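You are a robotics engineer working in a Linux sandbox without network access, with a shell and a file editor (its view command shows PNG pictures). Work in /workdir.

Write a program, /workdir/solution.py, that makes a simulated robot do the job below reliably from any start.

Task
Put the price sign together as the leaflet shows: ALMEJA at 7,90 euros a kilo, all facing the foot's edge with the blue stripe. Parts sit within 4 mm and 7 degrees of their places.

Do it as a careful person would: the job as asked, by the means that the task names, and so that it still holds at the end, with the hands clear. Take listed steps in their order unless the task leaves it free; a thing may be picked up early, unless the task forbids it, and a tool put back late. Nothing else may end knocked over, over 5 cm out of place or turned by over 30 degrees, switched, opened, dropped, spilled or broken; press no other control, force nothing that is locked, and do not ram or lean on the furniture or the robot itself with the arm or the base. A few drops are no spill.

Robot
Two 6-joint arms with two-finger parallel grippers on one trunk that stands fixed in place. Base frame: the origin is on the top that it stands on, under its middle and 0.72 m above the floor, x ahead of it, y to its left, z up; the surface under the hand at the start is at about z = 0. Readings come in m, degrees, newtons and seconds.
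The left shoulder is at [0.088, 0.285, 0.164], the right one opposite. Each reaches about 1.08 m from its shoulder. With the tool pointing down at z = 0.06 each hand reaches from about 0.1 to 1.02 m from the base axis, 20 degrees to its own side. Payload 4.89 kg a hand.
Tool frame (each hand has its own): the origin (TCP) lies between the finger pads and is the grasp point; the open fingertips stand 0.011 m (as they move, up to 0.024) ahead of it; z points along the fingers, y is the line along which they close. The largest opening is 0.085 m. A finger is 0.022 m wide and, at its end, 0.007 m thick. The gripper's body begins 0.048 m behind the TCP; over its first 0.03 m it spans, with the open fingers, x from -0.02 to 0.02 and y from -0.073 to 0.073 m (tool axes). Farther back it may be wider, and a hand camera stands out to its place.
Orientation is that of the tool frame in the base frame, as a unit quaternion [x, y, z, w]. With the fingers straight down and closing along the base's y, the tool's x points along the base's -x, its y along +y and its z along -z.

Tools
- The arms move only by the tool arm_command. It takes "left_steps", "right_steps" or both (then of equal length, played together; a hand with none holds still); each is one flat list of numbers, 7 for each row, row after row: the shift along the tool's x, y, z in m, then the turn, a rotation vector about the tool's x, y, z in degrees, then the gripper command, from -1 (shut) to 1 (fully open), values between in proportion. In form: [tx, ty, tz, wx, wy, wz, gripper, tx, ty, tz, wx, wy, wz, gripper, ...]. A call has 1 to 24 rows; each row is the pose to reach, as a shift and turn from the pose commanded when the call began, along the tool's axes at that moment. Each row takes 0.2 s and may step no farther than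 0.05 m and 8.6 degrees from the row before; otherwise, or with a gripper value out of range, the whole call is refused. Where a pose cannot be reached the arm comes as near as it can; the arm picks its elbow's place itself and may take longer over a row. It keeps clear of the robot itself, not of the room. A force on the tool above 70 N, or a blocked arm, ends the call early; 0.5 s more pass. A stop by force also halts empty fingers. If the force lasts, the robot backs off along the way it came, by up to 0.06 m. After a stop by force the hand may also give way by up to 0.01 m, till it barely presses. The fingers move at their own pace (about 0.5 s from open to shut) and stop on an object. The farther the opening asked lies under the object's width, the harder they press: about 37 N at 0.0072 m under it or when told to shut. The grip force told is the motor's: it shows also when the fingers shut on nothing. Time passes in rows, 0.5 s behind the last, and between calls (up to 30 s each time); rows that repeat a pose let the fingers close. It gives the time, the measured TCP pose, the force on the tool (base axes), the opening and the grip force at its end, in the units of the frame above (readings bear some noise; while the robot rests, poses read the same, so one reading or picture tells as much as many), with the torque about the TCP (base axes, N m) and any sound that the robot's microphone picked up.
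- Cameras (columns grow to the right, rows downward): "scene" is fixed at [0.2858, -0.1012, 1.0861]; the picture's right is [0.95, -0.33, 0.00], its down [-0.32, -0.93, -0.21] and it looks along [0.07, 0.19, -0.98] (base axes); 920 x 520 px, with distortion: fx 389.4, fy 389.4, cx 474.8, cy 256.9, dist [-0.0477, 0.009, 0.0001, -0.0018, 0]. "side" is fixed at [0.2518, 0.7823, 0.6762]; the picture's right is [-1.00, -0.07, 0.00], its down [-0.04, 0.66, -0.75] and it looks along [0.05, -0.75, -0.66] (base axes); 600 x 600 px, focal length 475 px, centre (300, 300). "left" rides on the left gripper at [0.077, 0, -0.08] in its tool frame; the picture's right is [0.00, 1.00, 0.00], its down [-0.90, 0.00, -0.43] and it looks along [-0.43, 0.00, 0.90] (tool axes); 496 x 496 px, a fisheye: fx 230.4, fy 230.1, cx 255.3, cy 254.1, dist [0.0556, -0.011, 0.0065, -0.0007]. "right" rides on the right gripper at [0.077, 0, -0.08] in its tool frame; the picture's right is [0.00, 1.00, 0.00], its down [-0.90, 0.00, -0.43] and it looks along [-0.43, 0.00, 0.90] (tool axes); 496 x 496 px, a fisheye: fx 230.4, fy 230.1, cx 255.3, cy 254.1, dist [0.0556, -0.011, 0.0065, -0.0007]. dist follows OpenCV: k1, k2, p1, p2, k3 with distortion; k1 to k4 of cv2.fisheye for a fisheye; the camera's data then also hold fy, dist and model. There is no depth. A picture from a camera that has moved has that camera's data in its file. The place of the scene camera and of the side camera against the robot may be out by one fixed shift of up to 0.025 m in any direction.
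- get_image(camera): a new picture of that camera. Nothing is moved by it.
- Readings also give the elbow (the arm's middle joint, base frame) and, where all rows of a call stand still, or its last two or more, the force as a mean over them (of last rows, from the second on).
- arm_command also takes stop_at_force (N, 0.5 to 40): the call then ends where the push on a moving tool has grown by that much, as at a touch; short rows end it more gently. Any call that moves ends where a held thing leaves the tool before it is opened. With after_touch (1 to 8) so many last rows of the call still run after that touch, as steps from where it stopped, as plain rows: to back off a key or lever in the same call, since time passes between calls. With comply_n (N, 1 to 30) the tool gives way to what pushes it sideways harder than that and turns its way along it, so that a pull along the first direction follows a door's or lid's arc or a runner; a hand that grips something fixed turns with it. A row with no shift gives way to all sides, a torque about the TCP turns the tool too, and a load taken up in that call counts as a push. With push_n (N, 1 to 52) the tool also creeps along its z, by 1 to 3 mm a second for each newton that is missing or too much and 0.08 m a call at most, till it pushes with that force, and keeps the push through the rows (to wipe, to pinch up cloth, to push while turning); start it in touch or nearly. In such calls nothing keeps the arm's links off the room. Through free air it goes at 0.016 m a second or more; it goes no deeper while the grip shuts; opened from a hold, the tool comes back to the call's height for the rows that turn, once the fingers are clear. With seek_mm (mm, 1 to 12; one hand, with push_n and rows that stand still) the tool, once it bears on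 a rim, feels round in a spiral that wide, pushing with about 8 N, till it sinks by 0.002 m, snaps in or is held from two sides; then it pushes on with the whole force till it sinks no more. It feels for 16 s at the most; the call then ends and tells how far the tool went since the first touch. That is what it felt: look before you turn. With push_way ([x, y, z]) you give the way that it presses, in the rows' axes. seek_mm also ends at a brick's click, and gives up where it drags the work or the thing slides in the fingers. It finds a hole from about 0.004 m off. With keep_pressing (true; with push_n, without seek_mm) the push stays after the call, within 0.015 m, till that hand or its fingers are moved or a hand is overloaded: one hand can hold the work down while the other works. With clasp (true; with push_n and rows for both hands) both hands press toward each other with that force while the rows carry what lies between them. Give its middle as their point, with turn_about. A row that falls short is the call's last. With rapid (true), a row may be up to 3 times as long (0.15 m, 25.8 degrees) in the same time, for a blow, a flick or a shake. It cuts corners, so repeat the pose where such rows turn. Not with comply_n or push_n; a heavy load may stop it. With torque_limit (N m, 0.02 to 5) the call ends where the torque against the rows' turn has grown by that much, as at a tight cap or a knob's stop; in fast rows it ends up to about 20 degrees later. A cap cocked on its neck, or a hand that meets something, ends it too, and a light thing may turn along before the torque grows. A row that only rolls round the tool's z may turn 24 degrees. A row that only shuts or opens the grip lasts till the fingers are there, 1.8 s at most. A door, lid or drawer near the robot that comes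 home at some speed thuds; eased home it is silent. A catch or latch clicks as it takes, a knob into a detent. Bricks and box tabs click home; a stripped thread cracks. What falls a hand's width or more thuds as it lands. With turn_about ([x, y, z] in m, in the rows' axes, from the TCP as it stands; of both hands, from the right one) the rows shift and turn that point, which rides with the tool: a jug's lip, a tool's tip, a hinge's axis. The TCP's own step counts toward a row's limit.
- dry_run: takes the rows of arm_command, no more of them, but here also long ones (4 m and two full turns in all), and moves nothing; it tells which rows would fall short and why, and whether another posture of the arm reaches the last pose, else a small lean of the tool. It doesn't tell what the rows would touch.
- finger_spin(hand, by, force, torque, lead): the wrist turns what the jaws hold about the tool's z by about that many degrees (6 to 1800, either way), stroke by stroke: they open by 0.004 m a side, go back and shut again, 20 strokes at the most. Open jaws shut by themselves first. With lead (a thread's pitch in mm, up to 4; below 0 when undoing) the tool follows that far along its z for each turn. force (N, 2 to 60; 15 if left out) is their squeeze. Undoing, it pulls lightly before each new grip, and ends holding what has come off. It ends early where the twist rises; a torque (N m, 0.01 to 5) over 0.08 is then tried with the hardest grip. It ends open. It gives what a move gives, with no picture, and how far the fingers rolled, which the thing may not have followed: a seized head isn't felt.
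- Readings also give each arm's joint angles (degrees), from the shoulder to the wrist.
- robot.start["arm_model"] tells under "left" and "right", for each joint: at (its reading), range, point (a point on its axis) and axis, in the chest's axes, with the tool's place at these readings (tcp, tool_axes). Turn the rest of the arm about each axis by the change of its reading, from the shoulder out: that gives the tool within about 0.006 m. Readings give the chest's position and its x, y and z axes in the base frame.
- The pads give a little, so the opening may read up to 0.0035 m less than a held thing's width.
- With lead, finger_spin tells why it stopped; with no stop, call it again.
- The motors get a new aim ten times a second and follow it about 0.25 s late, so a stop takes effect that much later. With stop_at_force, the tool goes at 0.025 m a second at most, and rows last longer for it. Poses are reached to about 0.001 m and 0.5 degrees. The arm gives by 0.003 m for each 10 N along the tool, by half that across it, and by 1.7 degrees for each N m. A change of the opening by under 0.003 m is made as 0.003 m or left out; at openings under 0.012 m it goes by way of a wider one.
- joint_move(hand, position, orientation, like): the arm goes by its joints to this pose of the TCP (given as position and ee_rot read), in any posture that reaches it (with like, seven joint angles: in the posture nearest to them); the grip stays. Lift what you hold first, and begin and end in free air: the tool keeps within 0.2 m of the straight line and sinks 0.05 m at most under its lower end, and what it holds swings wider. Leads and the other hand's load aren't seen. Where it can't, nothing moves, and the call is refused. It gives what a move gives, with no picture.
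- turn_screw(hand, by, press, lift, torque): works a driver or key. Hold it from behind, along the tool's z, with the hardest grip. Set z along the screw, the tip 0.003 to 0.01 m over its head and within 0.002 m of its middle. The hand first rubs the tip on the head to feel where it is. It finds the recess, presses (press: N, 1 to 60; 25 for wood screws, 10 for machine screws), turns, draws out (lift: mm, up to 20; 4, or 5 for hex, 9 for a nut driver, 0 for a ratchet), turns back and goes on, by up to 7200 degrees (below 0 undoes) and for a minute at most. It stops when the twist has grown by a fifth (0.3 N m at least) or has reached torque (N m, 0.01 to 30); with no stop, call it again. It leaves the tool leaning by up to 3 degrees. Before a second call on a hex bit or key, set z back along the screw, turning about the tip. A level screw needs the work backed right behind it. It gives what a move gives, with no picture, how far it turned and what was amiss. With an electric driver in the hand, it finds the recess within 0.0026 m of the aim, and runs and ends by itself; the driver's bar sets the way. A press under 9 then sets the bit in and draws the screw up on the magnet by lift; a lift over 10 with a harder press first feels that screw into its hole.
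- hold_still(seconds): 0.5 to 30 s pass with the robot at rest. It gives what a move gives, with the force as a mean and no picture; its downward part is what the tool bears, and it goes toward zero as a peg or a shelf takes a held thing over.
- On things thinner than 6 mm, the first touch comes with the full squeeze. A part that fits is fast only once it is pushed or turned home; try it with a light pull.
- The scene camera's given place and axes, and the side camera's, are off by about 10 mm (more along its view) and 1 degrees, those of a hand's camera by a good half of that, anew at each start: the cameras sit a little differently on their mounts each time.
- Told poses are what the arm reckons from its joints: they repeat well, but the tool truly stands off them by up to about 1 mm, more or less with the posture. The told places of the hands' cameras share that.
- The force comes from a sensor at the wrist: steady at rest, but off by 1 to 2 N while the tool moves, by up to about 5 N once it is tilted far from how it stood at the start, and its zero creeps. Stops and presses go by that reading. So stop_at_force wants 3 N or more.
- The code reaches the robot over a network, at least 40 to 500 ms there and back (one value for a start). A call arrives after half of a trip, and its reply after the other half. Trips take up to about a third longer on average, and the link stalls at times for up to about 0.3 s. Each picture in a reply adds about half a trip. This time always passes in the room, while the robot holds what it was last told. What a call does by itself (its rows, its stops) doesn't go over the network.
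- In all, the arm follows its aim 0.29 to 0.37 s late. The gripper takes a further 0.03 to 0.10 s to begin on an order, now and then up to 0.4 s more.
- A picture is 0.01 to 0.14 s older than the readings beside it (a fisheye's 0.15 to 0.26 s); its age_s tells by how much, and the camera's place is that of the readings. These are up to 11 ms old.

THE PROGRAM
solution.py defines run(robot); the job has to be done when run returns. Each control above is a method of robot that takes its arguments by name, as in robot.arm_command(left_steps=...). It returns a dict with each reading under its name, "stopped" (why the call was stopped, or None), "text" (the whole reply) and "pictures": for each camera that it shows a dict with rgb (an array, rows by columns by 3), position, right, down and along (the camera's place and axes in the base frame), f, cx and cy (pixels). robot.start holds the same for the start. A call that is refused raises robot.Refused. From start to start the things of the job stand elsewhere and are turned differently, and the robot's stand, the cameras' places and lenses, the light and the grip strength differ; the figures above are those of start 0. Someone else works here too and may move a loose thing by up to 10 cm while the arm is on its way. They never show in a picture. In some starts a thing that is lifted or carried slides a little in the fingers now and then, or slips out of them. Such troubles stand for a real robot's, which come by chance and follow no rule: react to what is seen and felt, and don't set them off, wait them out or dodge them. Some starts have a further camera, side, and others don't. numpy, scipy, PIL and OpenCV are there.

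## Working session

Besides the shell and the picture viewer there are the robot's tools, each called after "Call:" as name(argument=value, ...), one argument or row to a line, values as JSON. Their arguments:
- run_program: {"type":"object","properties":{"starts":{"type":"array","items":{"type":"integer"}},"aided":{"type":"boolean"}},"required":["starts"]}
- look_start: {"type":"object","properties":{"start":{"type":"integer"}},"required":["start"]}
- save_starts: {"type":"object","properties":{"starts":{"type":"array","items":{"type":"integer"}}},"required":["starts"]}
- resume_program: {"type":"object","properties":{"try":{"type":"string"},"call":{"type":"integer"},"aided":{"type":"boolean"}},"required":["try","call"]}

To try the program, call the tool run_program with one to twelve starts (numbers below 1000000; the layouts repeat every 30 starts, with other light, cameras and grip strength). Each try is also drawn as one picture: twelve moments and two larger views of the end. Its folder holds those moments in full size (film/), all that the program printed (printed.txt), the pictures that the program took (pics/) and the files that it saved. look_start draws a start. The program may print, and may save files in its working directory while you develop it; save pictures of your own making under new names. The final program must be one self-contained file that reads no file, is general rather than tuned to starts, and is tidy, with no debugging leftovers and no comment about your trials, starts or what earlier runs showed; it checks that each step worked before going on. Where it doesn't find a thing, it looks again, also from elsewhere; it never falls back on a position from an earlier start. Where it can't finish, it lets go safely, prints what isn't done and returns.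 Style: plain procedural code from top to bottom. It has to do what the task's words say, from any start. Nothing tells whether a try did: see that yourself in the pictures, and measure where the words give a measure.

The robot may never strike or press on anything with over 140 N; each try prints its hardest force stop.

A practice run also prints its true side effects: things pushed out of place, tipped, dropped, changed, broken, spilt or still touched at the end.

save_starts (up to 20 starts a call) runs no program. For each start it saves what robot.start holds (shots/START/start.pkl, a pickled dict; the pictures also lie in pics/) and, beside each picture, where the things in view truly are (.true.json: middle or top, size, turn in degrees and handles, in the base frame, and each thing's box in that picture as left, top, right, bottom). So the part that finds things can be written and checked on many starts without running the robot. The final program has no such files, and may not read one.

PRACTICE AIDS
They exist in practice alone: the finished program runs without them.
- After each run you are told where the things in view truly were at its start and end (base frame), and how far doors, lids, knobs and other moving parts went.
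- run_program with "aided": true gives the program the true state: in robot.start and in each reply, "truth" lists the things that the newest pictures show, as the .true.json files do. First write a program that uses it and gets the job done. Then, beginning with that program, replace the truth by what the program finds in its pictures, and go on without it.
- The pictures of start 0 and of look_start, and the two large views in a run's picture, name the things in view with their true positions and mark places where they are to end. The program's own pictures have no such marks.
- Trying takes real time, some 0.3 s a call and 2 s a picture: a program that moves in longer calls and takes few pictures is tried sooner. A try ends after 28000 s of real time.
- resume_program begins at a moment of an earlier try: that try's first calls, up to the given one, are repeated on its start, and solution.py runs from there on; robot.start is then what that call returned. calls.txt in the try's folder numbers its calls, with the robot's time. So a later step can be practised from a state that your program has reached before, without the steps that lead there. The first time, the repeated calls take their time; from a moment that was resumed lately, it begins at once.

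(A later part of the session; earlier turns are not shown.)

```bash
cd /workdir && cat src/h_survey.py
```

```text
# ---------------------------------------------------------------- taking stock

SURVEY = ((0.44, -0.33, 70), (0.30, -0.04, 0), (0.27, -0.12, -100), (0.42, -0.36, -55))     # the right tool's x, y, yaw
SURVEY_HEIGHT = 0.32
# The scores from which a thing counts as seen where it is expected, as found anywhere, and as found beyond doubt.
FAINT, FOUND, SURE = 0.26, 0.35, 0.5
IN_SLEEVE = leeway(1.5, 5, 1, 2)
IN_SEAT = leeway(1, 0.5, 0.7, 1.5)
SLEEVES = {"plate": ("plate block", PLATE_SLEEVES, 10), "tile": ("tile block", TILE_SLEEVES, 12)}


def look_over_table(cell):
    """Pictures of the whole table from above, by both hands. After failures they are taken from other places.
    A hand that holds a part stays well within the table."""
    cell.overview = []
    for hand in sorted(HANDS, key=lambda hand: -cell.tool[hand][2, 3]):
        with contextlib.suppress(Lost):
            park(cell, OTHER[hand])
        for x, y, yaw in SURVEY + cell.random.uniform(-1, 1, (4, 3)) * [0.03, 0.05, 25] * (cell.failures > 1):
            place = (x - 0.04, max(y, -0.22), SURVEY_HEIGHT + 0.06) if hand in cell.held else (x, y, SURVEY_HEIGHT)
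            if try_travel(cell, hand, MIRROR[hand] @ pose(place) @ turn("z", yaw) @ TOOL_DOWN @ MIRROR[hand]):
                cell.overview.append(look(cell, hand, at_held=False))
    if len(cell.overview) < 4:
        cell.overview += [look(cell, hand, at_held=False) for hand in HANDS]


def look_closer(cell):
    """Adds slanting looks at the foot and the blocks to the overview."""
    for name, azimuth in zip(2 * FLAT, cell.random.uniform(0, 360) + np.repeat([0, 180], 3)):
        hand = "left" if centre_of(cell, name)[1] + 0.1 * np.sin(np.radians(azimuth)) > 0 else "right"
        park(cell, OTHER[hand])
        cell.overview.append(look_at(cell, hand, name, centre_of(cell, name), [from_side(turn("z", azimuth), 1, 0, 1.2)], 0.27))


def find_flat_things(cell):
    """Finds the foot and the blocks, and from them roughly how the cameras sit on the hands."""
    cell.things = {}
    for name in (*FLAT, "foot"):
        others = without(cell.things, name)
        poses = guesses(cell, cell.overview, name, others, 3 if others else 1)
        cell.things[name] = best_fit(cell, cell.overview, name, others, poses, ON_TABLE, COARSE)[1]
        cell.mount = dict.fromkeys(HANDS, np.eye(4))
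        for view in cell.overview:
            view.slack = np.eye(4)
        fit(cell, cell.overview, cell.things, dict.fromkeys(cell.things, ON_TABLE), COARSE, SLACK, MOUNTS)


def locate(cell, name, poses, spread, blurs, needed):
    """Notes a thing at the best of these poses if its score in the overview is above what is needed. Returns that score, else 0."""
    score, T = best_fit(cell, cell.overview, name, resting(cell), poses, spread, blurs)
    note("locate", name, score, len(poses))
    if score <= needed:
        return 0
    cell.things.update(placed(resting(cell), name, T))
    return score


def free_sleeves(cell, kind):
    """The poses of parts in those sleeves of their block in which none is known to stand."""
    block, sleeves, floor = SLEEVES[kind]
    poses = {index: cell.things[block] @ shift(x / 1000, y / 1000, floor / 1000) for index, (x, y) in enumerate(sleeves)}
    return {index: T for index, T in poses.items() if all(apart(T, other)[0] > 0.008 for other in without(cell.things, block).values())}


def search_large(cell, name):
    """Makes sure of the foot, a block or the leaflet: where it was, or else anywhere on the table."""
    known = [cell.things[name]] if name in cell.things else []
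    score = locate(cell, name, known, ON_TABLE, FINE, FOUND)
    if score < SURE:
        poses = guesses(cell, cell.overview, name, without(resting(cell), name), 3)
        if name == "leaflet":
            spread, blurs = LOOSE, (20, 12, 8, *COARSE)
        else:
            spread, blurs, poses = ON_TABLE, COARSE, [T for T in poses if all(T[:3, 0] @ old[:3, 0] > 0 for old in known)]
        if not locate(cell, name, poses + known, spread, blurs, max(score, FOUND)) and not score:
            raise Lost(f"the {name} is not to be seen")
    if name == "leaflet":
        cell.things[name] = facing(cell.things[name], centre_of(cell, name) + UP)


def search(cell, name):
    """Looks for a part all over the table. Returns its score if it is found, else 0. A small part most likely stands
    in its sleeve or lies flat, but it may also lean, lie on something else, or have dropped into its place."""
    cell.things.pop(name, None)
    kind, others = kind_of(name), resting(cell)
    poses = list(free_sleeves(cell, kind).values()) if kind == "plate" else []
    if score := locate(cell, name, poses, IN_SLEEVE, (2.5, *FINE), SURE):
        return score
    if kind in SLEEVES:
        cell.strays.add(name)
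    poses += guesses(cell, cell.overview, name, others, 1 if kind == "holder" else 3)
    if kind != "holder":
        if score := locate(cell, name, poses, ON_TABLE, COARSE, SURE + 0.05):
            return score
        poses += guesses(cell, cell.overview, name, others, 3, 0.012)
    if name in STEPS and STEPS[name][0] in cell.seated:
        poses += [place_of(cell, name) @ turn("x", lean) for lean in (-12, 0, 12)]
    best = best_fit(cell, cell.overview, name, others, poses, LOOSE, COARSE)[1]
    nearby = [best @ shift(x, 0, z) for x, z in grid((0, -0.01, 0.01, -0.02, 0.02), (0, -0.01, 0.01))]
    score = locate(cell, name, nearby, LOOSE, COARSE[1:], FOUND)
    # Standing in its socket, the stem mirrors the table and hardly shows.
    return score if score or name != "stem" else locate(cell, name, [place_of(cell, name)], IN_SEAT, (2.5, *FINE), FAINT)


def doubts_about(cell, name):
    """How often a thing has not been seen at its present pose."""
    return sum(other == name and (name in in_hands(cell) or apart(T, cell.things[name])[0] < 0.01) for other, T in cell.doubts)


def forget(cell, name):
    del cell.things[name]
    for known in (cell.seated, cell.faced, cell.read):
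        known.discard(name)


def place_of(cell, name):
    """Where a part belongs, given where the part that takes it truly is."""
    parent, place, _ = STEPS[name]
    T = cell.things[parent] @ place
    if parent == "stem":
        upright = cell.things["foot"] @ STEPS["stem"][1] @ place
        return pose((*T[:2, 3], upright[2, 3]), upright[:3, :3])
    return T


def sits_well(cell, name):
    """Whether a part is in its socket, which leaves it less than 2 mm of play. The rest is for errors of sight."""
    middle = pose(middle_of(name))
    return close_to(place_of(cell, name) @ middle, cell.things[name] @ middle, 0.0065, 9)


def survey(cell):
    """Checks that each known thing is still where it was, and looks for the others."""
    look_over_table(cell)
    if not cell.calibrated:
        find_flat_things(cell)
    if "holder" in cell.seated and score_of(cell, cell.overview, "foot") > FOUND and score_of(cell, cell.overview, "holder") < 0.05:
        print("The sign has come apart.")
        for name in cell.seated - {"foot"}:
            forget(cell, name)
    for name in (*FLAT, "leaflet"):
        search_large(cell, name)
    # Once in their deep sockets, the stem and the holder go wherever the foot goes.
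    for name, T in without(resting(cell), *FLAT, "leaflet", *cell.seated & {"stem", "holder"}).items():
        spread = IN_SEAT if name in cell.seated else SNUG
        needed = FAINT if name in cell.seated or (kind_of(name) == "tile" and not doubts_about(cell, name)) else SURE
        if not locate(cell, name, [T], spread, (2.5, *FINE), needed):
            forget(cell, name)

    if "holder" not in cell.things:
        search(cell, "holder")
    for index, T in free_sleeves(cell, "tile").items():
        names = [name for name in ("kg tile", f"unread {index} tile") if name not in cell.things]
        any(locate(cell, name, [T], IN_SLEEVE, (2.5, *FINE), FAINT) for name in names)
    for name in ("yellow plate", "ALMEJA plate", "stem", *cell.put_off):
        if name not in cell.things:
            search(cell, name)


def calibrate(cell):
    """Close looks from several sides, with the overview, tell how the cameras sit on the hands."""
    views = list(cell.overview)
    for hand in HANDS:
        park(cell, OTHER[hand])
        for side in (-1, 1):
            views.append(look_at(cell, hand, "foot", centre_of(cell, "foot"), [(side, 0, 1.2)]))
    leeways = {name: leeway(5, 0.01, 0.5, 3) if name in FLAT else SNUG for name in without(cell.things, "leaflet")}
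    fit(cell, views, cell.things, leeways, (4, 2.5, *FINE), SLACK, MOUNTS)
    confirm(cell, views, "foot")
    cell.calibrated = True


# ---------------------------------------------------------------- reading the print

# The strokes of the figures on the black tiles, in mm from the top left of the face.
FIGURES = {
    "0": [[(19, 8), (11, 11), (8, 24), (11, 37), (19, 40), (27, 37), (30, 24), (27, 11), (19, 8)]],
    "9": [[(29, 22), (18, 27), (9, 24), (8, 14), (18, 8), (27, 12), (30, 24), (27, 36), (18, 40), (9, 36)]],
    "4": [[(25, 41), (25, 8), (6, 32), (33, 32)]],
    "7": [[(5, 12), (21, 12), (12, 31)], [(30, 28), (29, 35)]],
    "2": [[(6, 15), (10, 11), (17, 11), (19, 17), (6, 31), (20, 31)], [(30, 28), (29, 35)]],
}


def face_picture(cell, view, name, T):
    """The front of a tile or plate at this pose, a pixel for each mm, or None if the view does not show it well."""
    low, high = SHAPES[kind_of(name)][0]
    heights, widths = np.arange(high[2] - 0.003, low[2] + 0.002, -0.001), np.arange(low[0] + 0.002, high[0] - 0.001, 0.001)
    points = apply(T, grid(heights, [low[1]], widths)[:, ::-1])
    camera = camera_of(cell, view)
    pixels = project(view.lens, apply(inv(camera), points)).reshape(len(heights), -1, 2)
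    area = cv2.contourArea(pixels[[0, 0, -1, -1], [0, -1, -1, 0]].astype(np.float32))
    shown = in_sight(camera, points[::7], view.robot, without(cell.things, name)).mean()
    return sample(view.image, pixels)[..., 1] if area > 0.25 * len(points) and shown > 0.8 else None


def figure_on(picture):
    """The figure that a tile's face shows, or None if that is not clear."""
    likeness = {}
    for figure, strokes in FIGURES.items():
        drawn = cv2.polylines(np.zeros_like(picture), [np.array(stroke) for stroke in strokes], False, 1, 6)
        likeness[figure] = cv2.matchTemplate(picture, cv2.GaussianBlur(drawn, (0, 0), 1.5)[3:-3, 2:-2], cv2.TM_CCOEFF_NORMED).max()
    second, best = sorted(likeness, key=likeness.get)[-2:]
    note("figure", best, float(likeness[best]), second, float(likeness[second]))
    return best if likeness[best] > max(0.65, likeness[second] + 0.04) else None


def facing(T, point):
    """A tile's or plate's pose, turned round if need be so that its front is toward this point."""
    return T if apply(inv(T), point)[1] < 0 else T @ turn("z", 180)


def read_face(cell, view, name):
    """Notes which face of a tile or plate bears its print, and names a black tile by its figure."""
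    T = facing(cell.things[name], camera_of(cell, view)[:3, 3])
    picture = face_picture(cell, view, name, T)
    if picture is None:
        return
    middle = picture[5:-5, 5:-5]
    contrast = np.std(middle - cv2.GaussianBlur(middle, (0, 0), 5))
    printed = contrast > 10
    note("print", name, float(contrast))
    cell.things[name] = T if printed else T @ turn("z", 180)
    cell.faced.add(name)
    figure = figure_on(picture) if printed and colour_of(name) == "black" and name not in cell.read else None
    if figure is not None:
        true_name = f"{figure} tile"
        if true_name not in cell.things:
            cell.things[true_name] = cell.things[name]
            cell.strays |= {true_name} if name in cell.strays else set()
            cell.faced.add(true_name)
            forget(cell, name)
        cell.read.add(true_name)


def look_at_print(cell, name):
    """Looks at the face of a tile or plate that should bear its print, and reads all of that kind in sight."""
    if name not in cell.faced:
        cell.things[name] = facing(cell.things[name], 0.2 * UP)
    target, front = centre_of(cell, name), from_side(cell.things[name], 0, -1, 0)
    hand = "left" if (target[1] > 0) == (cell.failures % 2 == 0) else "right"
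    park(cell, OTHER[hand])
    either_face = not name.startswith("unread") and front[2] < 0.5
    view = look_at(cell, hand, name, target, [front + 0.9 * UP] + [0.9 * UP - front] * int(either_face), 0.18)
    alike = [other for other in cell.things if kind_of(other) == kind_of(name) and other not in cell.seated]
    refit(cell, [view], dict.fromkeys(alike, leeway(1.5, 2, 0.7)), (2.5, *FINE))
    confirm(cell, [view], name)
    for other in alike:
        if other not in cell.faced or other.startswith("unread"):
            read_face(cell, view, other)


def find_part(cell, name):
    """Makes sure that a part's pose is known, with its front the right way round."""
    if colour_of(name) == "black":
        unread = [other for other in cell.things if other.startswith("unread")]
        for other in 2 * sorted(unread, key=lambda other: cell.things[other][0, 3]):
            if name not in cell.things and other in cell.things:
                look_at_print(cell, other)
    if name not in cell.things and search(cell, name) < SURE:
        look_closer(cell)
        if not search(cell, name):
            raise Lost(f"the {name} is not to be seen")
    if not cell.held:
        settle(cell, cell.overview, name)
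    if kind_of(name) in SLEEVES and name not in cell.faced:
        look_at_print(cell, name)
        if name not in cell.faced:
            raise Trouble(f"the print of the {name} is not to be seen")
```

```bash
cd /workdir && cat src/i_do.py
```

```text
# ---------------------------------------------------------------- keeping track

THIN = 0.02         # a part thinner than this lies square between the pads, and can only slide and swivel there
# The agreement, on the whole and at the least, that close views must show.
PROOF = {"foot": (0.22, 0.17), "stem": (0.15, 0.1), "holder": (0.3, 0.25), "plate": (0.3, 0.22), "tile": (0.2, 0.12)}


def update_holds(cell):
    for hand, (name, _) in cell.held.items():
        cell.held[hand] = name, inv(cell.tool[hand]) @ cell.things[name]


def refit(cell, views, leeways, blurs):
    """Fits things to these views, and keeps what is known of the holds in step."""
    fit(cell, views, cell.things, leeways, blurs, SLACK)
    update_holds(cell)


def confirm(cell, views, name):
    """Makes sure that the views show a thing at its pose. A pose that outlasts new surveys needs less proof."""
    if name in cell.strays - cell.seated and (over := upside_down(cell, views, name)) is not None:
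        cell.things[name] = over
        update_holds(cell)
        raise Trouble(f"the {name} is the other way up")
    seen = agreement(cell, views, name, cell.things)
    note("confirm", name, seen.whole, seen.least)
    if np.divide((seen.whole, seen.least), PROOF[kind_of(name)]).min() < 0.75 ** doubts_about(cell, name):
        cell.doubts.append((name, cell.things[name]))
        raise Lost(f"the {name} is not where it should be")


def check_surroundings(cell, views):
    """Makes sure that none of the large things in sight has been moved."""
    for name in {*FLAT, "holder"} & set(resting(cell)):
        scene = dict(cell.things)
        fit(cell, views, scene, {name: SNUG}, (4, 2.5, 1.5, 1))
        seen = agreement(cell, views, name, scene)
        note("around", name, seen.whole, seen.least, seen.points)
        if seen.points > 80 and seen.whole < 0.2 * 0.75 ** doubts_about(cell, name):
            cell.doubts.append((name, cell.things[name]))
            raise Lost(f"the {name} has been moved")


def in_fingers(cell, hand, shift_mm, degrees):
    """The leeway of a held part."""
    askew = 0.05 if cell.width[hand] < THIN else degrees
    return np.r_[[shift_mm / 1000] * 3, np.radians([askew, degrees, askew])]


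def track_held(cell, views, hand):
    """Finds how a part sits in the fingers, where it may have slid or turned."""
    name = cell.held[hand][0]
    pads = cell.tool[hand] @ shift(z=fingertip(cell.width[hand]) - 0.008)
    if cell.width[hand] < THIN:
        cell.things[name] = squared_to(cell.things[name], pads[:3, 1], pads[:3, 3])
    expected, spread = cell.things[name], in_fingers(cell, hand, 5, 8)
    refit(cell, views, {name: spread}, (4, 2.5, *FINE))
    seen = agreement(cell, views, name, cell.things)
    if seen.least < 0.4:
        slides = [pads @ shift(x, 0, z) @ turn("y", angle) @ inv(pads) @ expected
                  for x, z, angle in grid((-0.02, -0.01, 0, 0.01, 0.02), (-0.01, 0, 0.01), (-36, -18, 0, 18, 36))]
        score, T = best_fit(cell, views, name, cell.things, slides, spread, COARSE)
        if score > seen.score + 0.07:
            cell.things[name] = T
            refit(cell, views, {name: spread}, FINE)
    note("held", name, to_twist(inv(expected) @ cell.things[name]))
    confirm(cell, views, name)


def track_sign(cell, views, more_leeways=()):
    """Fits the sign as far as it is built, together with the part that is on its way in."""
    before = cell.things["foot"]
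    fit(cell, views, cell.things, {"foot": leeway(2, 0.01, 0.3, 1)}, (4, 2.5, *FINE), SLACK)
    for name in cell.seated - {"foot"}:
        cell.things[name] = cell.things["foot"] @ inv(before) @ cell.things[name]
    leeways = {**dict.fromkeys(cell.seated & {"stem", "holder"}, IN_SEAT), "foot": leeway(0.5, 0.01, 0.3, 0.3), **dict(more_leeways)}
    refit(cell, views, leeways, (2.5, *FINE))
    confirm(cell, views, "holder" if "holder" in cell.seated else "foot")


# ---------------------------------------------------------------- handling

STEM_TURNS = [about_middle("stem", turn("x", over) @ turn("z", about)) for over, about in grid((0, 180), (0, 180))]
AIMS, AIM_STEP = [(0, 0), (0, 1), (0, -1), (1, 0), (-1, 0), (1, 1), (-1, -1), (1, -1), (-1, 1)], 0.0018


def close_on(cell, hand, name, grip):
    """From the stand-off, goes in and shuts the fingers on a part."""
    tool = cell.things[name] @ grip.pose
    glide(cell, hand, tool @ shift(z=-STAND_OFF))
    short = feel(cell, hand, tool, 0.005, 5)
    if short < 0.003:
        if grip.width > 0.04 and name != "holder" and abs(grip.pose[1, 2]) > 0.6:
            # A flat part has little edge to hold by. The fingertips feel for what it lies on, and shut just over that.
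            advance = fingertip(grip.width) - fingertip(grip.opening)
            feel(cell, hand, tool @ shift(z=advance + 0.004), 0.001, 3)
            note("floor", (inv(tool) @ cell.tool[hand])[2, 3] - advance)
            glide(cell, hand, cell.tool[hand] @ shift(z=-advance - 0.0005))
        set_grip(cell, hand, 0)
        note("closed", name, short, cell.width[hand], grip.width)
        if -0.0035 < cell.width[hand] - grip.width < 0.003:
            cell.held_width[hand] = cell.width[hand]
            return
    set_grip(cell, hand, max(grip.opening, cell.width[hand] + 0.005))
    glide(cell, hand, tool @ shift(z=-STAND_OFF))
    raise Lost(f"the {hand} hand did not get the {name}")


def let_go(cell, hand):
    """Opens the fingers and backs away."""
    opening = present_grip(cell, hand).opening
    del cell.held[hand]
    set_grip(cell, hand, opening)
    glide(cell, hand, cell.tool[hand] @ shift(z=-STAND_OFF), 0.012)


def pick_up(cell, hand, name, grip):
    tool = cell.things[name] @ grip.pose
    set_grip(cell, hand, grip.opening)
    go_to(cell, hand, tool @ shift(z=-STAND_OFF), [tool, shift(z=RISE) @ tool])
    views = [look(cell, hand)]
    refit(cell, views, {name: leeway(1.5, 2, 0.7)}, (2.5, *FINE))
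    settle(cell, views, name)
    confirm(cell, views, name)
    check_surroundings(cell, views)
    close_on(cell, hand, name, grip)
    cell.held[hand] = name, inv(grip.pose)
    if feel(cell, hand, shift(z=0.02) @ cell.tool[hand], 0.004, 15) > 0.004:
        let_go(cell, hand)
        raise Lost(f"the {name} does not come free")
    glide(cell, hand, shift(z=RISE - 0.02) @ cell.tool[hand])


def hand_over(cell, giver, name, plan):
    """The other hand takes the part in the air."""
    taker, grip = OTHER[giver], plan.second_grip
    go_to(cell, giver, plan.meeting @ plan.grip.pose)
    set_grip(cell, taker, grip.opening)
    travel(cell, taker, plan.meeting @ grip.pose @ shift(z=-STAND_OFF))
    track_held(cell, [look(cell, hand) for hand in HANDS], giver)
    if not hands_clear(present_grip(cell, giver), grip, 0.004):
        raise Trouble(f"the {name} has slid in the fingers")
    close_on(cell, taker, name, grip)
    cell.held[taker] = name, inv(cell.tool[taker]) @ cell.things[name]
    let_go(cell, giver)
    park(cell, giver)


def fetch(cell, name, plan):
    """Gets a part into a hand as planned. Returns that hand."""
    note("plan", name, plan, cell.things[name], cell.things[name])
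    if plan.hand not in cell.held:
        pick_up(cell, plan.hand, name, plan.grip)
    if plan.second_grip is None:
        return plan.hand
    hand_over(cell, plan.hand, name, plan)
    return OTHER[plan.hand]


def set_aside(cell, name):
    """Sets a part down, turned as it is, on a bare patch of the table away from where it is now."""
    bare = top_view(cell, cell.overview, "grey", 0.004, resting(cell)) < -0.4
    room = cv2.distanceTransform(bare.astype(np.uint8), cv2.DIST_L2, 5) * MAP_STEP
    spots = grid(MAP_X[::6], MAP_Y[::6], [0])[room[::6, ::6].ravel() > norm(extent_of(name)) / 2 + 0.01]
    spots = spots[np.argsort(norm(spots - centre_of(cell, name), axis=1))][:24:3]
    balls = moved(cell.things[name], part_balls(name))
    underneath = centre_of(cell, name) * [1, 1, 0] + UP * (balls[:, 2] - balls[:, 3]).min()
    goals = [pose(spot - underneath) @ cell.things[name] for spot in spots]
    plan = plan_carry(cell, name, goals, handover=False)
    if plan is None:
        raise Lost(f"there is no way to set the {name} aside")
    hand = fetch(cell, name, plan)
    tool = goals[plan.goal] @ inv(cell.held[hand][1])
    go_to(cell, hand, shift(z=RISE) @ tool, [tool])
    feel(cell, hand, shift(z=-0.006) @ tool, 0.004, 4)
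    let_go(cell, hand)


def drag(cell, name):
    """Slides a flat part, under a fingertip, to where there is more room round it."""
    plan = plan_drag(cell, name) if name != "holder" and abs(cell.things[name][2, 1]) > 0.85 else None
    if plan is None:
        raise Lost(f"the {name} is out of reach")
    hand, press, way = plan
    tool = cell.things[name] @ press.pose
    note("drag", name, hand, way.round(3), float(np.degrees(np.arccos(-tool[2, 2]))))
    set_grip(cell, hand, 0)
    go_to(cell, hand, tool @ shift(z=-STAND_OFF), [tool, pose(way) @ tool])
    if 0.001 < feel(cell, hand, tool @ shift(z=0.006), 0.003, 3) < 0.012:
        start = cell.tool[hand]
        play(cell, hand, line(start, pose(way) @ start, [0, 0, 0, *eased(13)]),
             push_n=4, push_way=[float(v) for v in -start[2, :3]], stop_at_force=25)
        cell.things[name] = pose(way) @ cell.things[name]
    glide(cell, hand, cell.tool[hand] @ shift(z=-STAND_OFF), 0.012)


def sink(cell, hand, home, depth):
    """Lowers a held part into its socket, till it stands on the bottom. On the rim, it is tried a little aside."""
    name = cell.held[hand][0]
    for x, y in AIMS:
        aim = pose(from_side(cell.things["foot"], x, y, 0) * AIM_STEP) @ home
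        glide(cell, hand, shift(z=depth + 0.005) @ aim)
        heights = [np.inf]
        # Rubbing ends a move too, so it goes on for as long as the part gets deeper, and more firmly once past the rim.
        while len(heights) < 2 or heights[-1] < heights[-2] - 0.001:
            heights.append(feel(cell, hand, shift(z=-0.008) @ aim, 0.002, 9 if heights[-1] < depth - 0.005 else 4) - 0.008)
            note("aim", x, y, heights[-1])
            if heights[-1] < -0.0065:
                raise Lost(f"the {name} found no bottom")
            if heights[-1] < 0.0035:
                return
    raise Trouble(f"the {name} did not go in")


def put_in(cell, hand, name):
    """Brings the held part over its place, lines it up under the other hand's eye, and sets it in."""
    parent, _, depth = STEPS[name]
    watcher = OTHER[hand]

    def over_place(height):
        return place_of(cell, name) @ shift(z=height) @ inv(cell.held[hand][1])

    way = [over_place(0), over_place(RISE), over_place(0) @ shift(z=-STAND_OFF)]
    go_to(cell, hand, way[1], way)
    mouth = apply(place_of(cell, name), 0.015 * UP)
    sides = [[from_side(cell.things["foot"], x, y, 0.7) for y in (-1, 1)] for x in (-0.6, 0.6)]
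    views = [look_at(cell, watcher, parent, mouth, sides[0], 0.18, way), look(cell, hand)]
    track_held(cell, views, hand)
    track_sign(cell, views, {name: in_fingers(cell, hand, 1.5, 2)})
    check_surroundings(cell, views)
    note("high", name, to_twist(inv(place_of(cell, name)) @ cell.things[name]))
    if not close_to(way[0], over_place(0), 0.01, 7):
        raise Trouble(f"the {name} has slid in the fingers")

    glide(cell, hand, over_place(RISE))
    try:
        if feel(cell, hand, over_place(depth + 0.007), 0.005, 4) > 0.003:
            raise Trouble(f"the {name} met something above its place")
        views = [look(cell, watcher), look_at(cell, watcher, parent, mouth, sides[1], 0.18, way), look(cell, hand)]
        track_held(cell, views, hand)
        track_sign(cell, views, {name: in_fingers(cell, hand, 1.5, 2)})
        note("low", name, to_twist(inv(place_of(cell, name)) @ cell.things[name]))
        sink(cell, hand, over_place(0), depth)
    except Trouble:
        if hand in cell.held:
            glide(cell, hand, shift(z=way[1][2, 3] - cell.tool[hand][2, 3]) @ cell.tool[hand], 0.01)
        raise
    let_go(cell, hand)
    cell.things[name] = place_of(cell, name)
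    views = [look(cell, watcher), look(cell, hand)]
    track_sign(cell, views, {name: SNUG})
    confirm(cell, views, name)
    note("done", name, to_twist(inv(place_of(cell, name)) @ cell.things[name]))
    if not sits_well(cell, name):
        raise Lost(f"the {name} does not sit well")


def in_the_way(cell, name):
    """A part that has to go before this one can be done, or None: a wrong tile in its pocket, or the holder over the stem."""
    if name == "stem" and "holder" in cell.things:
        if "stem" in cell.things and cell.failures != 5:
            lifted = np.array([moved(shift(z=up) @ cell.things["stem"], part_balls("stem")) for up in np.linspace(0.01, RISE, 5)])
            return "holder" if thing_gaps({"holder": cell.things["holder"]}, lifted).min() < 0.003 else None
        return "holder" if cell.failures in (1, 5) else None
    return next((other for other, T in without(cell.things, name, *cell.seated).items()
                 if kind_of(other) == "tile" and apart(T, place_of(cell, name))[0] < 0.01), None)


def inspect(cell, names):
    """Looks at parts in their places, from two sides in front of the sign."""
    sides = [from_side(cell.things["foot"], x, -1, 0.7) for x in (-0.6, 0.6)]
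    hand = "left" if centre_of(cell, "foot")[1] + 0.1 * sum(sides)[1] > 0 else "right"
    target = np.mean([centre_of(cell, name) for name in names], axis=0)
    park(cell, OTHER[hand])
    views = [look_at(cell, hand, names[0], target, [side], 0.2) for side in sides]
    track_sign(cell, views)
    for name in names:
        poses = [cell.things[name]] + [place_of(cell, name) @ turn("x", lean) for lean in (0, -10, 10)]
        cell.things[name] = best_fit(cell, views, name, cell.things, poses, IN_SEAT, (2.5, *FINE))[1]
        confirm(cell, views, name)
        if kind_of(name) in SLEEVES:
            read_face(cell, views[0], name)
        note("final", name, to_twist(inv(place_of(cell, name)) @ cell.things.get(name, np.eye(4))))
        if name not in cell.things or not sits_well(cell, name):
            cell.seated.discard(name)
            raise Lost(f"the {name} does not sit well")


def assemble(cell, name):
    """Gets a part into its place."""
    if not cell.held and (other := in_the_way(cell, name)) is not None:
        set_aside(cell, other)
        survey(cell)
    find_part(cell, name)
    turns = STEM_TURNS if name == "stem" else [np.eye(4)]
    goals = [place_of(cell, name) @ T for T in turns]
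    cell.things[name] = min((cell.things[name] @ T for T in turns), key=lambda T: apart(T, goals[0])[1])
    update_holds(cell)
    if not cell.held and sits_well(cell, name):
        inspect(cell, [name])
    else:
        plan = plan_carry(cell, name, goals)
        if plan is None and kind_of(name) == "tile" and not cell.held and name not in cell.put_off:
            cell.put_off.add(name)
            raise Trouble(f"the {name} has to wait till the other tiles have made room")
        if plan is None or cell.failures == 6:
            (set_aside if cell.held else drag)(cell, name)
            raise Lost(f"there was no good grip on the {name}")
        hand = fetch(cell, name, plan)
        cell.held[hand] = name, cell.held[hand][1] @ inv(turns[plan.goal])
        cell.things[name] = cell.tool[hand] @ cell.held[hand][1]
        put_in(cell, hand, name)
    cell.seated.add(name)


# ---------------------------------------------------------------- the job

def build_sign(cell):
    """Goes through the steps, and takes stock again when one fails. Tells whether the sign is done."""
    lost, failures_in_all = True, 0
    while cell.failures < 12 and failures_in_all < 40:
        try:
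            if lost:
                survey(cell)
                lost = False
            if not cell.calibrated:
                calibrate(cell)
            missing = in_hands(cell) + sorted(without(STEPS, *cell.seated), key=lambda name: name in cell.put_off)
            if not missing:
                inspect(cell, list(STEPS)[1:])
                return True
            if missing[0] not in STEPS:
                set_aside(cell, missing[0])
                continue
            assemble(cell, missing[0])
            cell.failures, cell.doubts = 0, []
        except (Trouble, cell.robot.Refused) as trouble:
            note("TROUBLE")
            print(f"Trying again: {trouble}.")
            cell.failures, failures_in_all = cell.failures + 1, failures_in_all + 1
            lost = lost or isinstance(trouble, Lost) or cell.failures % 3 == 0
    return False


def withdraw(cell, hand):
    """Puts down what the hand still holds, and parks it."""
    try:
        if hand in cell.held:
            set_aside(cell, cell.held[hand][0])
        park(cell, hand)
    except (Trouble, cell.robot.Refused) as trouble:
        print(f"The {hand} hand is not parked: {trouble}.")


def run(robot):
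    cell = new_cell(robot)
    for hand in HANDS:
        glide(cell, hand, shift(z=max(0, SURVEY_HEIGHT + 0.02 - cell.tool[hand][2, 3])) @ cell.tool[hand])
    done = build_sign(cell)
    for hand in sorted(HANDS, key=lambda hand: hand not in cell.held):
        withdraw(cell, hand)
    missing = [name for name in STEPS if name not in cell.seated]
    print("The sign is put together." if done else f"Not done: {', '.join(missing) or 'the last check of the sign'}.")
```

```bash
cd /workdir && cat dev.py | head -120; cat s37.py; cat src/g_plan.py
```

```text
import glob,pickle,numpy as np,cv2,sys,time,copy,os
from sheet import sheet
exec(compile(''.join(open(f).read() for f in sorted(glob.glob('/workdir/src/*.py'))),'sol','exec'),globals())
def reply_of(v):
    r={}
    for h in HANDS:
        r[h+'_position']=v['tool'][h][:3,3]; r[h+'_ee_rot']=Rotation.from_matrix(v['tool'][h][:3,:3]).as_quat()
        r[h+'_joint angles']=np.insert(np.degrees(v['joints'][h]),2,0); r[h+'_gripper_width']=v['width'][h]
    r['pictures']={v['hand']:v['cam']}; return r
def load_views(V):
    rb=SimpleNamespace(start=reply_of(V[0])); cell=new_cell(rb); views=[]
    for v in V:
        rb.get_image=lambda camera: reply_of(v); take_readings(cell,reply_of(v))
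        views.append(look(cell,v['hand']))
    return cell,views
def load_survey(s):
    V=pickle.load(open(f'/workdir/runs/007_start{s}/survey.pkl','rb')); cell,views=load_views(V)
    return cell,views,{t['name']:t for v in V for t in v['truth']}
def overlay(cell,view,things,names=None,scale=1,box=None,gamma=0.8):
    im=cv2.resize((255*(view.lens['rgb']/255.)**gamma).astype(np.uint8),None,fx=scale,fy=scale,interpolation=cv2.INTER_CUBIC)
    for n in names or things:
        P,_,_,o=visible_edges(cell,view,n,things)
        uv=project(view.lens,apply(inv(camera_of(cell,view))@things[n],P))
        for u,k in zip((uv+0.5)*scale-0.5,o): cv2.circle(im,(int(u[0]*16),int(u[1]*16)),10,(0,255,0) if k else (255,0,255),-1,cv2.LINE_AA,4)
    return im if box is None else im[int(box[1]*scale):int(box[3]*scale),int(box[0]*scale):int(box[2]*scale)]
def crop(cell,view,things,name,size=300,r=None,draw=True):
    c=project(view.lens,apply(inv(camera_of(cell,view))@things[name],middle_of(name)))
    d=norm(apply(things[name],middle_of(name))-camera_of(cell,view)[:3,3]); r=r or max(20,0.65*norm(extent_of(name))/d*230)
    sc=size/(2*r); im=overlay(cell,view,things if draw else {},scale=sc)
    return cv2.getRectSubPix(im,(size,size),tuple(float(x) for x in c*sc))
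def classes(view):
    pal=dict(table=(160,110,60),grey=(200,200,200),black=(0,120,0),blue=(0,0,255),red=(255,0,0),yellow=(255,255,0))
    return np.clip(sum(view.colours[k][...,None]*np.array(c) for k,c in pal.items()),0,255).astype(np.uint8)
def load_log(run):
    d=glob.glob(f'/workdir/runs/{run}*')[0] if not os.path.isdir(f'/workdir/runs/{run}') else f'/workdir/runs/{run}'
    L=pickle.load(open(d+'/log.pkl','rb')); return SimpleNamespace(all=L,views=[x for t,x in L if t=='view'],fits=[x for t,x in L if t=='fit'],calls=[x for t,x in L if t=='call'],faces=[x[0] for t,x in L if t=='faces'],dir=d)
def log_views(L,ns):
    V=[]
    for n in ns:
        v=dict(L.views[n]); v['cam']=dict(v['cam'],rgb=cv2.imdecode(v['png'],1)); V.append(v)
    return load_views(V)
def log_fit(L,k,after=True):
    f=L.fits[k]; cell,views=log_views(L,f['views']); cell.mount=dict(f['mount' if after else 'mount0']); cell.things=dict(f['after' if after else 'before']); cell.held=dict(f['held'])
    for h in cell.held: cell.held_width[h]=cell.width[h]
    for v,s in zip(views,f['slack' if after else 'slack0']): v.slack=s
    return cell,views,f
def show_fits(L,ks,name=None,size=400,cols=4,r=None,draw=True):
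    ims=[];lab=[]
    for k in ks:
        cell,views,f=log_fit(L,k); n=name or list(f['leeways'])[-1]
        for v,i in zip(views,f['views']): ims.append(crop(cell,v,cell.things,n,size,r,draw)); lab.append(f'f{k} v{i} {v.hand[0]}')
    sheet(ims,cols,'/workdir/tmp/s.png',1,lab)
def list_fits(L):
    for k,f in enumerate(L.fits): print(k,'#',f['call'],f['views'],list(f['leeways'])[-1],len(f['leeways']))
def edge_report(items,name,minn=25):
    """items: list of (cell,view,things)"""
    G={}
    for cell,v,things in items:
        e=visible_edges(cell,v,name,things)
        if len(e[0])<6: continue
        f,s,bt,_=edge_evidence(cell,v,name,things[name],e,1.2)
        for p,a,fi,si,j in zip(e[0],e[1],f,s,bt[:,:3]):
            ax=int(np.argmax(a)); k=tuple(['xyz'[ax]]+[round(p[i]*1000,1) for i in range(3) if i!=ax])
            G.setdefault(k,[]).append((fi,si,np.delete(j,ax)))
    for k in sorted(G):
        F,S,J=map(np.array,zip(*G[k])); d=np.zeros(2)
        if len(F)<minn: continue
        for b in (1.2,1,0.8,0.6,0.5,0.5):
            c=S*np.exp(-0.5*((F-(J@d)[:,None])/b)**2); w=1/(c.sum(1)+0.08)
            A=J.T@(J*(w*c.sum(1))[:,None])+np.eye(2)*1e6; d=np.linalg.solve(A,J.T@(w*(c*F).sum(1)))
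        sd=np.sqrt(np.diag(np.linalg.inv(A)))*1000
        if sd.max()<0.35: print('  ',k[0],k[1:],'->',np.round(np.array(k[1:])+d*1000,1),'sd',sd.round(2),len(F))
TN={'foot':'sign foot','stem':'sign stem','holder':'tile holder','ALMEJA plate':'clam name plate','yellow plate':'mussel name plate','7 tile':'seven tile','9 tile':'nine tile','0 tile':'zero tile','kg tile':'kilo tile','2 tile':'two tile','4 tile':'four tile','tile block':'tile block','plate block':'plate block'}
def truth_at(L,n,back=6):
    d={}
    for c in L.calls:
        if c['truth'] and n-back<=c['n']<=n: d.update({t['name']:t for t in c['truth']})
    return d
def notes_of(L,tag): return [x for t,x in L.all if t=='note' and x[1]==tag]
def fit_before(L,n): return max([0]+[k for k,f in enumerate(L.fits) if f["call"]<=n])
def view_calls(L):
    out=[];n=0
    for t,x in L.all:
        if t=='call': n=x['n']
        if t=='view': out.append(n)
    return out
def state_at(L,n,count=8):
    """cell as it was at call n, with the next `count` views as its overview"""
    vc=view_calls(L); ns=[i for i,c in enumerate(vc) if c>n][:count]
    cell,views=log_views(L,ns); f=L.fits[fit_before(L,n)]
    cell.mount=dict(f['mount']); cell.things=dict(f['after']); cell.overview=views; return cell
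from s28 import *
def q_of(t,h): return np.radians(np.delete(rd(t,h+'_joint angles'),2))
def cell_at(L,n):
    c=[c for c in L.calls if c['n']<=n and c['k']!='get_image'][-1]; t=c['text']
    f=L.fits[fit_before(L,n)]
    r={f'{h}_{k}':rd(t,f'{h}_{k}') for h in HANDS for k in ('position','ee_rot','joint angles','gripper_width')}
    cell=new_cell(SimpleNamespace(start=r)); cell.things=dict(f['after']); cell.mount=dict(f['mount']); return cell
if __name__=='__main__':
  for run in sorted(glob.glob('runs/01[234]_*')):
    L=load_log(run[5:])
    for c in L.calls:
        t=c['text'] or ''
        for l in t.split('\n'):
            if 'out of reach' in l or 'would meet' in l:
                h=l.split()[0]; cell=cell_at(L,c['n']); o=OTHER[h]
                a=body_balls(h,cell.joints[h],gripper_balls(cell.width[h])); b=np.vstack([body_balls(o,cell.joints[o],gripper_balls(cell.width[o])),BASE_BALLS[o]])
                g=ball_gaps(a,b); i=g.argmin(); j=ball_gaps(b,a).argmin()
                print(run,c['n'],l[l.find('('):][:110],'gap',g.min().round(3),i,j,np.degrees(cell.joints[o]).round(),np.degrees(cell.joints[h]).round())
  for run,n in (('014_start15',120),('014_start14',517)):
    L=load_log(run); cell=cell_at(L,n)
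    for h in HANDS:
        g=gaps_now(cell,h,[cell.joints[h]])[0]; print(run,h,cell.tool[h][:3,3],np.degrees(cell.joints[h]).round(),g.min().round(4),g.argmin(), find_route(cell,h,PARKS[0]) is not None)


# ---------------------------------------------------------------- planning grips

# Where a part may be pinched (mm): the axis along which the fingers close, its width there, and places for the fingertips.
PINCHES = {
    "stem": [(0, 24, grid([0], (-4, -1.5, 1.5, 4), (52.5,))), (0, 24, grid([0], (-3, 3), (18, 32, 73, 87))),
             (1, 12, grid([0], [0], (20, 42, 63, 85)))],
    "holder": [(1, 13, grid((-68, -22, 0, 22, 68), [16.7], (60, 70))), (2, 17.6, grid((-60, -30, 0, 30, 60), (-13, -7), [32.8])),
               (2, 62, grid((-68, -32, 32, 68), [13], [55])), (0, 32.4, grid([0], (2, 8), [12]))],
    "plate": [(1, 6, grid((-65, -35, 0, 35, 65), [0], (25, 33))), (2, 46, grid((-68, -40, 0, 40, 68), (-1.2, 1.2), [23]))],
    "tile": [(1, 6, grid([0], [0], (18, 44, 52))), (0, 41, grid([0], (-1.2, 1.2), (22, 38, 54))),
             (2, 65, grid((-9, 0, 9), (-1.2, 1.2), [32.5]))],
}
# How much wider than the part the fingers open, and by how many degrees they stand askew to it.
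# The others are for a thin part that has fallen aslant, or close to something.
EASY_STYLE = 0.012, 0
TIGHT_STYLES = [(0.007, skew) for skew in (0, -7, 7, -15, 15, -25, 25)]
STAND_OFF = 0.045       # how far from its grip the hand starts the approach
HANDOVER_COST = 2.0
RISE = 0.07             # how far a part is lifted straight up, and lowered straight down


def grips_by(kind, axis, span, places, play, skew):
    """The sound grips of one pinch: the tool's pose in the part's frame, the widths, and a cost for a weak hold."""
    sine, cosine = np.sin(np.radians(abs(skew))), np.cos(np.radians(skew))
    width = span * cosine + extent_of(kind).min() * sine
    pads = grid(np.arange(-0.01, 0.011, 0.002), (0.0015 - width / 2, width / 2 - 0.0015), fingertip(width) - np.arange(0.003, 0.036, 0.002))
    approach = np.array([moved(shift(z=-back), gripper_balls(width + play)) for back in (0, 0.015, 0.03)])
    across = pose(axes=np.roll(np.eye(3), axis - 1, axis=0))
    askew = turn("x", skew) @ shift(z=span / 2 * sine - fingertip(width))
    for place, angle, flip in itertools.product(places, range(0, 360, 15), (0, 180)):
        G = pose(place) @ across @ turn("y", angle) @ turn("z", flip) @ askew
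        if (play, skew) == EASY_STYLE or G[1, 2] * np.sign(place[1]) > 0.6:
            touching = box_distance(BULKS[kind], apply(G, pads)) < 0.0001
            area = 4 * min(touching[pads[:, 1] < 0].sum(), touching[pads[:, 1] > 0].sum())
            if area >= 36 and (box_distance(BULKS[kind], apply(G, approach[..., :3])) - approach[..., 3]).min() > 0.001:
                lever = norm(apply(G, pads[touching]).mean(0) - middle_of(kind))
                cost = (50 + 2500 * lever) / area + 0.3 * (play < 0.01) + 4 * sine
                yield SimpleNamespace(pose=G, width=width, opening=width + play, cost=cost)


def grips_on(kind, styles):
    return [grip for (axis, span, places), style in itertools.product(PINCHES[kind], styles)
            for grip in grips_by(kind, axis, span / 1000, places / 1000, *style)]


GRIPS = {kind: grips_on(kind, [EASY_STYLE]) for kind in PINCHES}
TIGHT_GRIPS = {kind: grips_on(kind, TIGHT_STYLES) for kind in ("stem", "plate", "tile")}


def presses_on(kind):
    """Ways to set the shut fingertips on a face of a flat part, given like grips."""
    extent, pads = extent_of(kind), gripper_balls(0)[:PAD_BALLS]
    for along, face, azimuth, lean, roll in grid((0, -0.3, 0.3), (-90, 90), range(0, 360, 45), (0, 25, 45), range(0, 360, 90)):
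        leaning = turn("z", azimuth) @ turn("x", lean) @ turn("z", roll)
        tips = moved(leaning, pads)
        touch = tips[tips[:, 2] > tips[:, 2].max() - 0.001].mean(0)
        spot = pose(middle_of(kind) + along * extent * (extent == extent.max())) @ turn("x", face) @ shift(z=-extent[1] / 2)
        if lean > 0 or azimuth < 90:
            yield SimpleNamespace(pose=spot @ pose(-touch[:3] - touch[3] * UP) @ leaning, width=0, opening=0, cost=2 * abs(along))


def lean_cost(tool):
    return 0.4 * np.arccos(np.clip(-tool[2, 2], -1, 1)) ** 2


def usable_grips(grips, T, things, wanted=None):
    """Those pairs of a hand and an index into grips that are free for a part at this pose: to come, to shut,
    to go and to lift it. Maps each such pair to a cost. Only the wanted pairs are tried, if any are named."""
    usable, trunk = {}, np.vstack([MAST_BALLS, *BASE_BALLS.values()])
    parked = {hand: arm_balls(OTHER[hand], PARKS[-1])[:UPPER_ARM_END] for hand in HANDS}
    for index, grip in enumerate(grips):
        tool = T @ grip.pose
        way = [tool @ shift(z=-back) for back in (0, 0.012, 0.026, STAND_OFF)] + [shift(z=up) @ tool for up in (0.025, RISE)]
        reach = {hand: [joints_for(hand, way[k]) for k in (0, 3, 5)]
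                 for hand in HANDS if (wanted is None or (hand, index) in wanted) and tool[2, 2] < 0.1}
        reach = {hand: joints for hand, joints in reach.items() if all(q is not None for q in joints)}
        if reach:
            wide = gripper_balls(grip.opening)
            balls = np.array([moved(step, wide) for step in way] + [moved(tool, gripper_balls(grip.width))])
            gaps = np.minimum(thing_gaps(things, balls), ball_gaps(balls, trunk) - 0.015)
            room = min(gaps[:-1, :PAD_BALLS].min(), gaps[:, PAD_BALLS:].min() - 0.0005, gaps[-1].min() + 0.002 * (grip.width > 0.02))
            for hand, joints in reach.items() if room > 0.0012 else ():
                arm_room = min(arm_gaps(hand, joints, wide[-BODY_BALLS:], things, parked[hand]).min(), ball_gaps(balls, parked[hand]).min())
                if arm_room > 0.008:
                    usable[hand, index] = grip.cost + lean_cost(tool) + strain(joints[0]) + 0.0015 / room + 0.008 / arm_room
    return usable


def hands_clear(first, second, margin=0.009):
    """Whether two hands with these grips on one part can each come and go."""
    for still, moving in ((first, second), (second, first)):
        way = np.array([moved(moving.pose @ shift(z=-back), gripper_balls(moving.opening)) for back in (0, 0.02, STAND_OFF)])
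        if ball_gaps(way, moved(still.pose, gripper_balls(still.width))).min() < margin:
            return False
    return True


def meeting_pose(grips, things):
    """A pose in the air at which both hands can hold a part with these grips, or None."""
    left, right = (grips[hand].pose for hand in HANDS)
    across = unit(apply(left, np.array([0, 0, -0.2])) - apply(right, np.array([0, 0, -0.2])))
    level = pose(axes=Rotation.align_vectors([[0, 1, 0]], [across])[0].as_matrix()) @ pose(-(left + right)[:3, 3] / 2)
    poses = [shift(x, 0, z) @ turn("z", yaw) @ turn("x", bank) @ turn("y", roll) @ level
             for x, z, yaw, bank, roll in grid((0.3, 0.38), (0.3, 0.36), (0, -30, 30), (0, -25, 25), range(0, 360, 30))]
    for T in sorted(poses, key=lambda T: lean_cost(T @ left) + lean_cost(T @ right))[:200]:
        joints = {hand: [joints_for(hand, T @ grips[hand].pose @ shift(z=-back)) for back in (0, STAND_OFF)] for hand in HANDS}
        if all(q is not None for hand in HANDS for q in joints[hand]):
            bodies = {hand: gripper_balls(grips[hand].width)[-BODY_BALLS:] for hand in HANDS}
            if all(arm_gaps(hand, joints[hand], bodies[hand], things,
                            body_balls(OTHER[hand], joints[OTHER[hand]][0], bodies[OTHER[hand]])).min() > 0.025 for hand in HANDS):
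                return T
    return None


def present_grip(cell, hand):
    width = cell.held_width[hand]
    return SimpleNamespace(pose=inv(cell.held[hand][1]), width=width, opening=width + EASY_STYLE[0], cost=0)


def plan_carry(cell, name, goals, handover=True):
    """How to get a part to one of these poses: the hand and the grip to take it with, which goal, and
    if that grip does not suit the goal, the other hand's grip and where the hands meet."""
    things, grips = without(resting(cell), name), list(GRIPS[kind_of(name)])
    holders = [hand for hand, (held, _) in cell.held.items() if held == name]
    if holders:
        grips.append(present_grip(cell, holders[0]))
        starts = {(holders[0], len(grips) - 1): 0}
    else:
        grips += TIGHT_GRIPS.get(kind_of(name), [])
        starts = usable_grips(grips, cell.things[name], things)
    starts = {key: cost + 0.3 * cell.failures * cell.random.random() for key, cost in starts.items()}

    direct = [(starts[key] + cost, key, goal) for goal, T in enumerate(goals)
              for key, cost in usable_grips(grips, T, things, starts).items()]
    best, plan = np.inf, None
    if direct:
        best, (hand, index), goal = min(direct)
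        plan = SimpleNamespace(hand=hand, grip=grips[index], goal=goal, second_grip=None)
    if starts and handover and best > min(starts.values()) + HANDOVER_COST:
        ends = [(key, cost, goal) for goal, T in enumerate(goals) for key, cost in usable_grips(GRIPS[kind_of(name)], T, things).items()]
        pairs = sorted((cost + end_cost + HANDOVER_COST, key, end_key, goal) for key, cost in starts.items()
                       for end_key, end_cost, goal in ends if key[0] != end_key[0])
        clear = (pair for pair in pairs if pair[0] < best and hands_clear(grips[pair[1][1]], grips[pair[2][1]]))
        for _, (hand, index), (taker, second), goal in itertools.islice(clear, 40):
            meeting = meeting_pose({hand: grips[index], taker: grips[second]}, things)
            if meeting is not None:
                return SimpleNamespace(hand=hand, grip=grips[index], goal=goal, second_grip=grips[second], meeting=meeting)
    return plan


def plan_drag(cell, name):
    """A hand, a press and a level shift that take a flat part to where there is more room round it, or None."""
    T, things, kind = cell.things[name], without(cell.things, name), kind_of(name)
    presses = list(presses_on(kind))
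    starts = usable_grips(presses, T, things)
    balls = moved(T, part_balls(name))
    sunk = min(thing_gaps(things, balls).min(), 0)
    heading = np.degrees(np.arctan2(T[1, 0], T[0, 0]))
    shifts = [length * turn("z", heading + angle)[:3, 0] for length, angle in grid((0.02, 0.04, 0.06, 0.09, 0.12), range(0, 360, 15))]
    shifts = [way for way in shifts if over_table(balls[:, :3] + way)
              and thing_gaps(things, balls + np.linspace(0, [*way, 0], 13)[:, None]).min() > sunk - 0.0015]
    over_ends = np.c_[apply(T, middle_of(name) + np.outer((-1, 1), extent_of(name) * [0.35, 0, 0])) + 0.09 * UP, [0.085] * 2]
    trunk = np.vstack([MAST_BALLS, *BASE_BALLS.values()])

    def room(way):
        """For a hand above either end of the part, and for the fingers round it."""
        hands, fingers = over_ends + [*way, 0], balls + [*way[:2], 0.008, 0.008]
        return (np.minimum(thing_gaps(things, hands), ball_gaps(hands, trunk) - 0.08).max()
                + 2 * thing_gaps(things, fingers).mean() - 0.3 * norm(way) + 0.003 * cell.failures * cell.random.random())

    plans = []
    for way in sorted(shifts, key=room, reverse=True):
        free = dict(starts)
        for fraction in (1, 0.5, 0.25, 0.75):
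            free = {key: free[key] + cost for key, cost in usable_grips(presses, pose(fraction * way) @ T, things, free).items()}
        if free:
            hand, index = min(free, key=free.get)
            grips_there = len(usable_grips(GRIPS[kind], pose(way) @ T, things))
            plans.append((grips_there, hand, presses[index], way))
            if grips_there > 11 or len(plans) > 30:
                break
    return max(plans, key=lambda plan: plan[0])[1:] if plans else None
```

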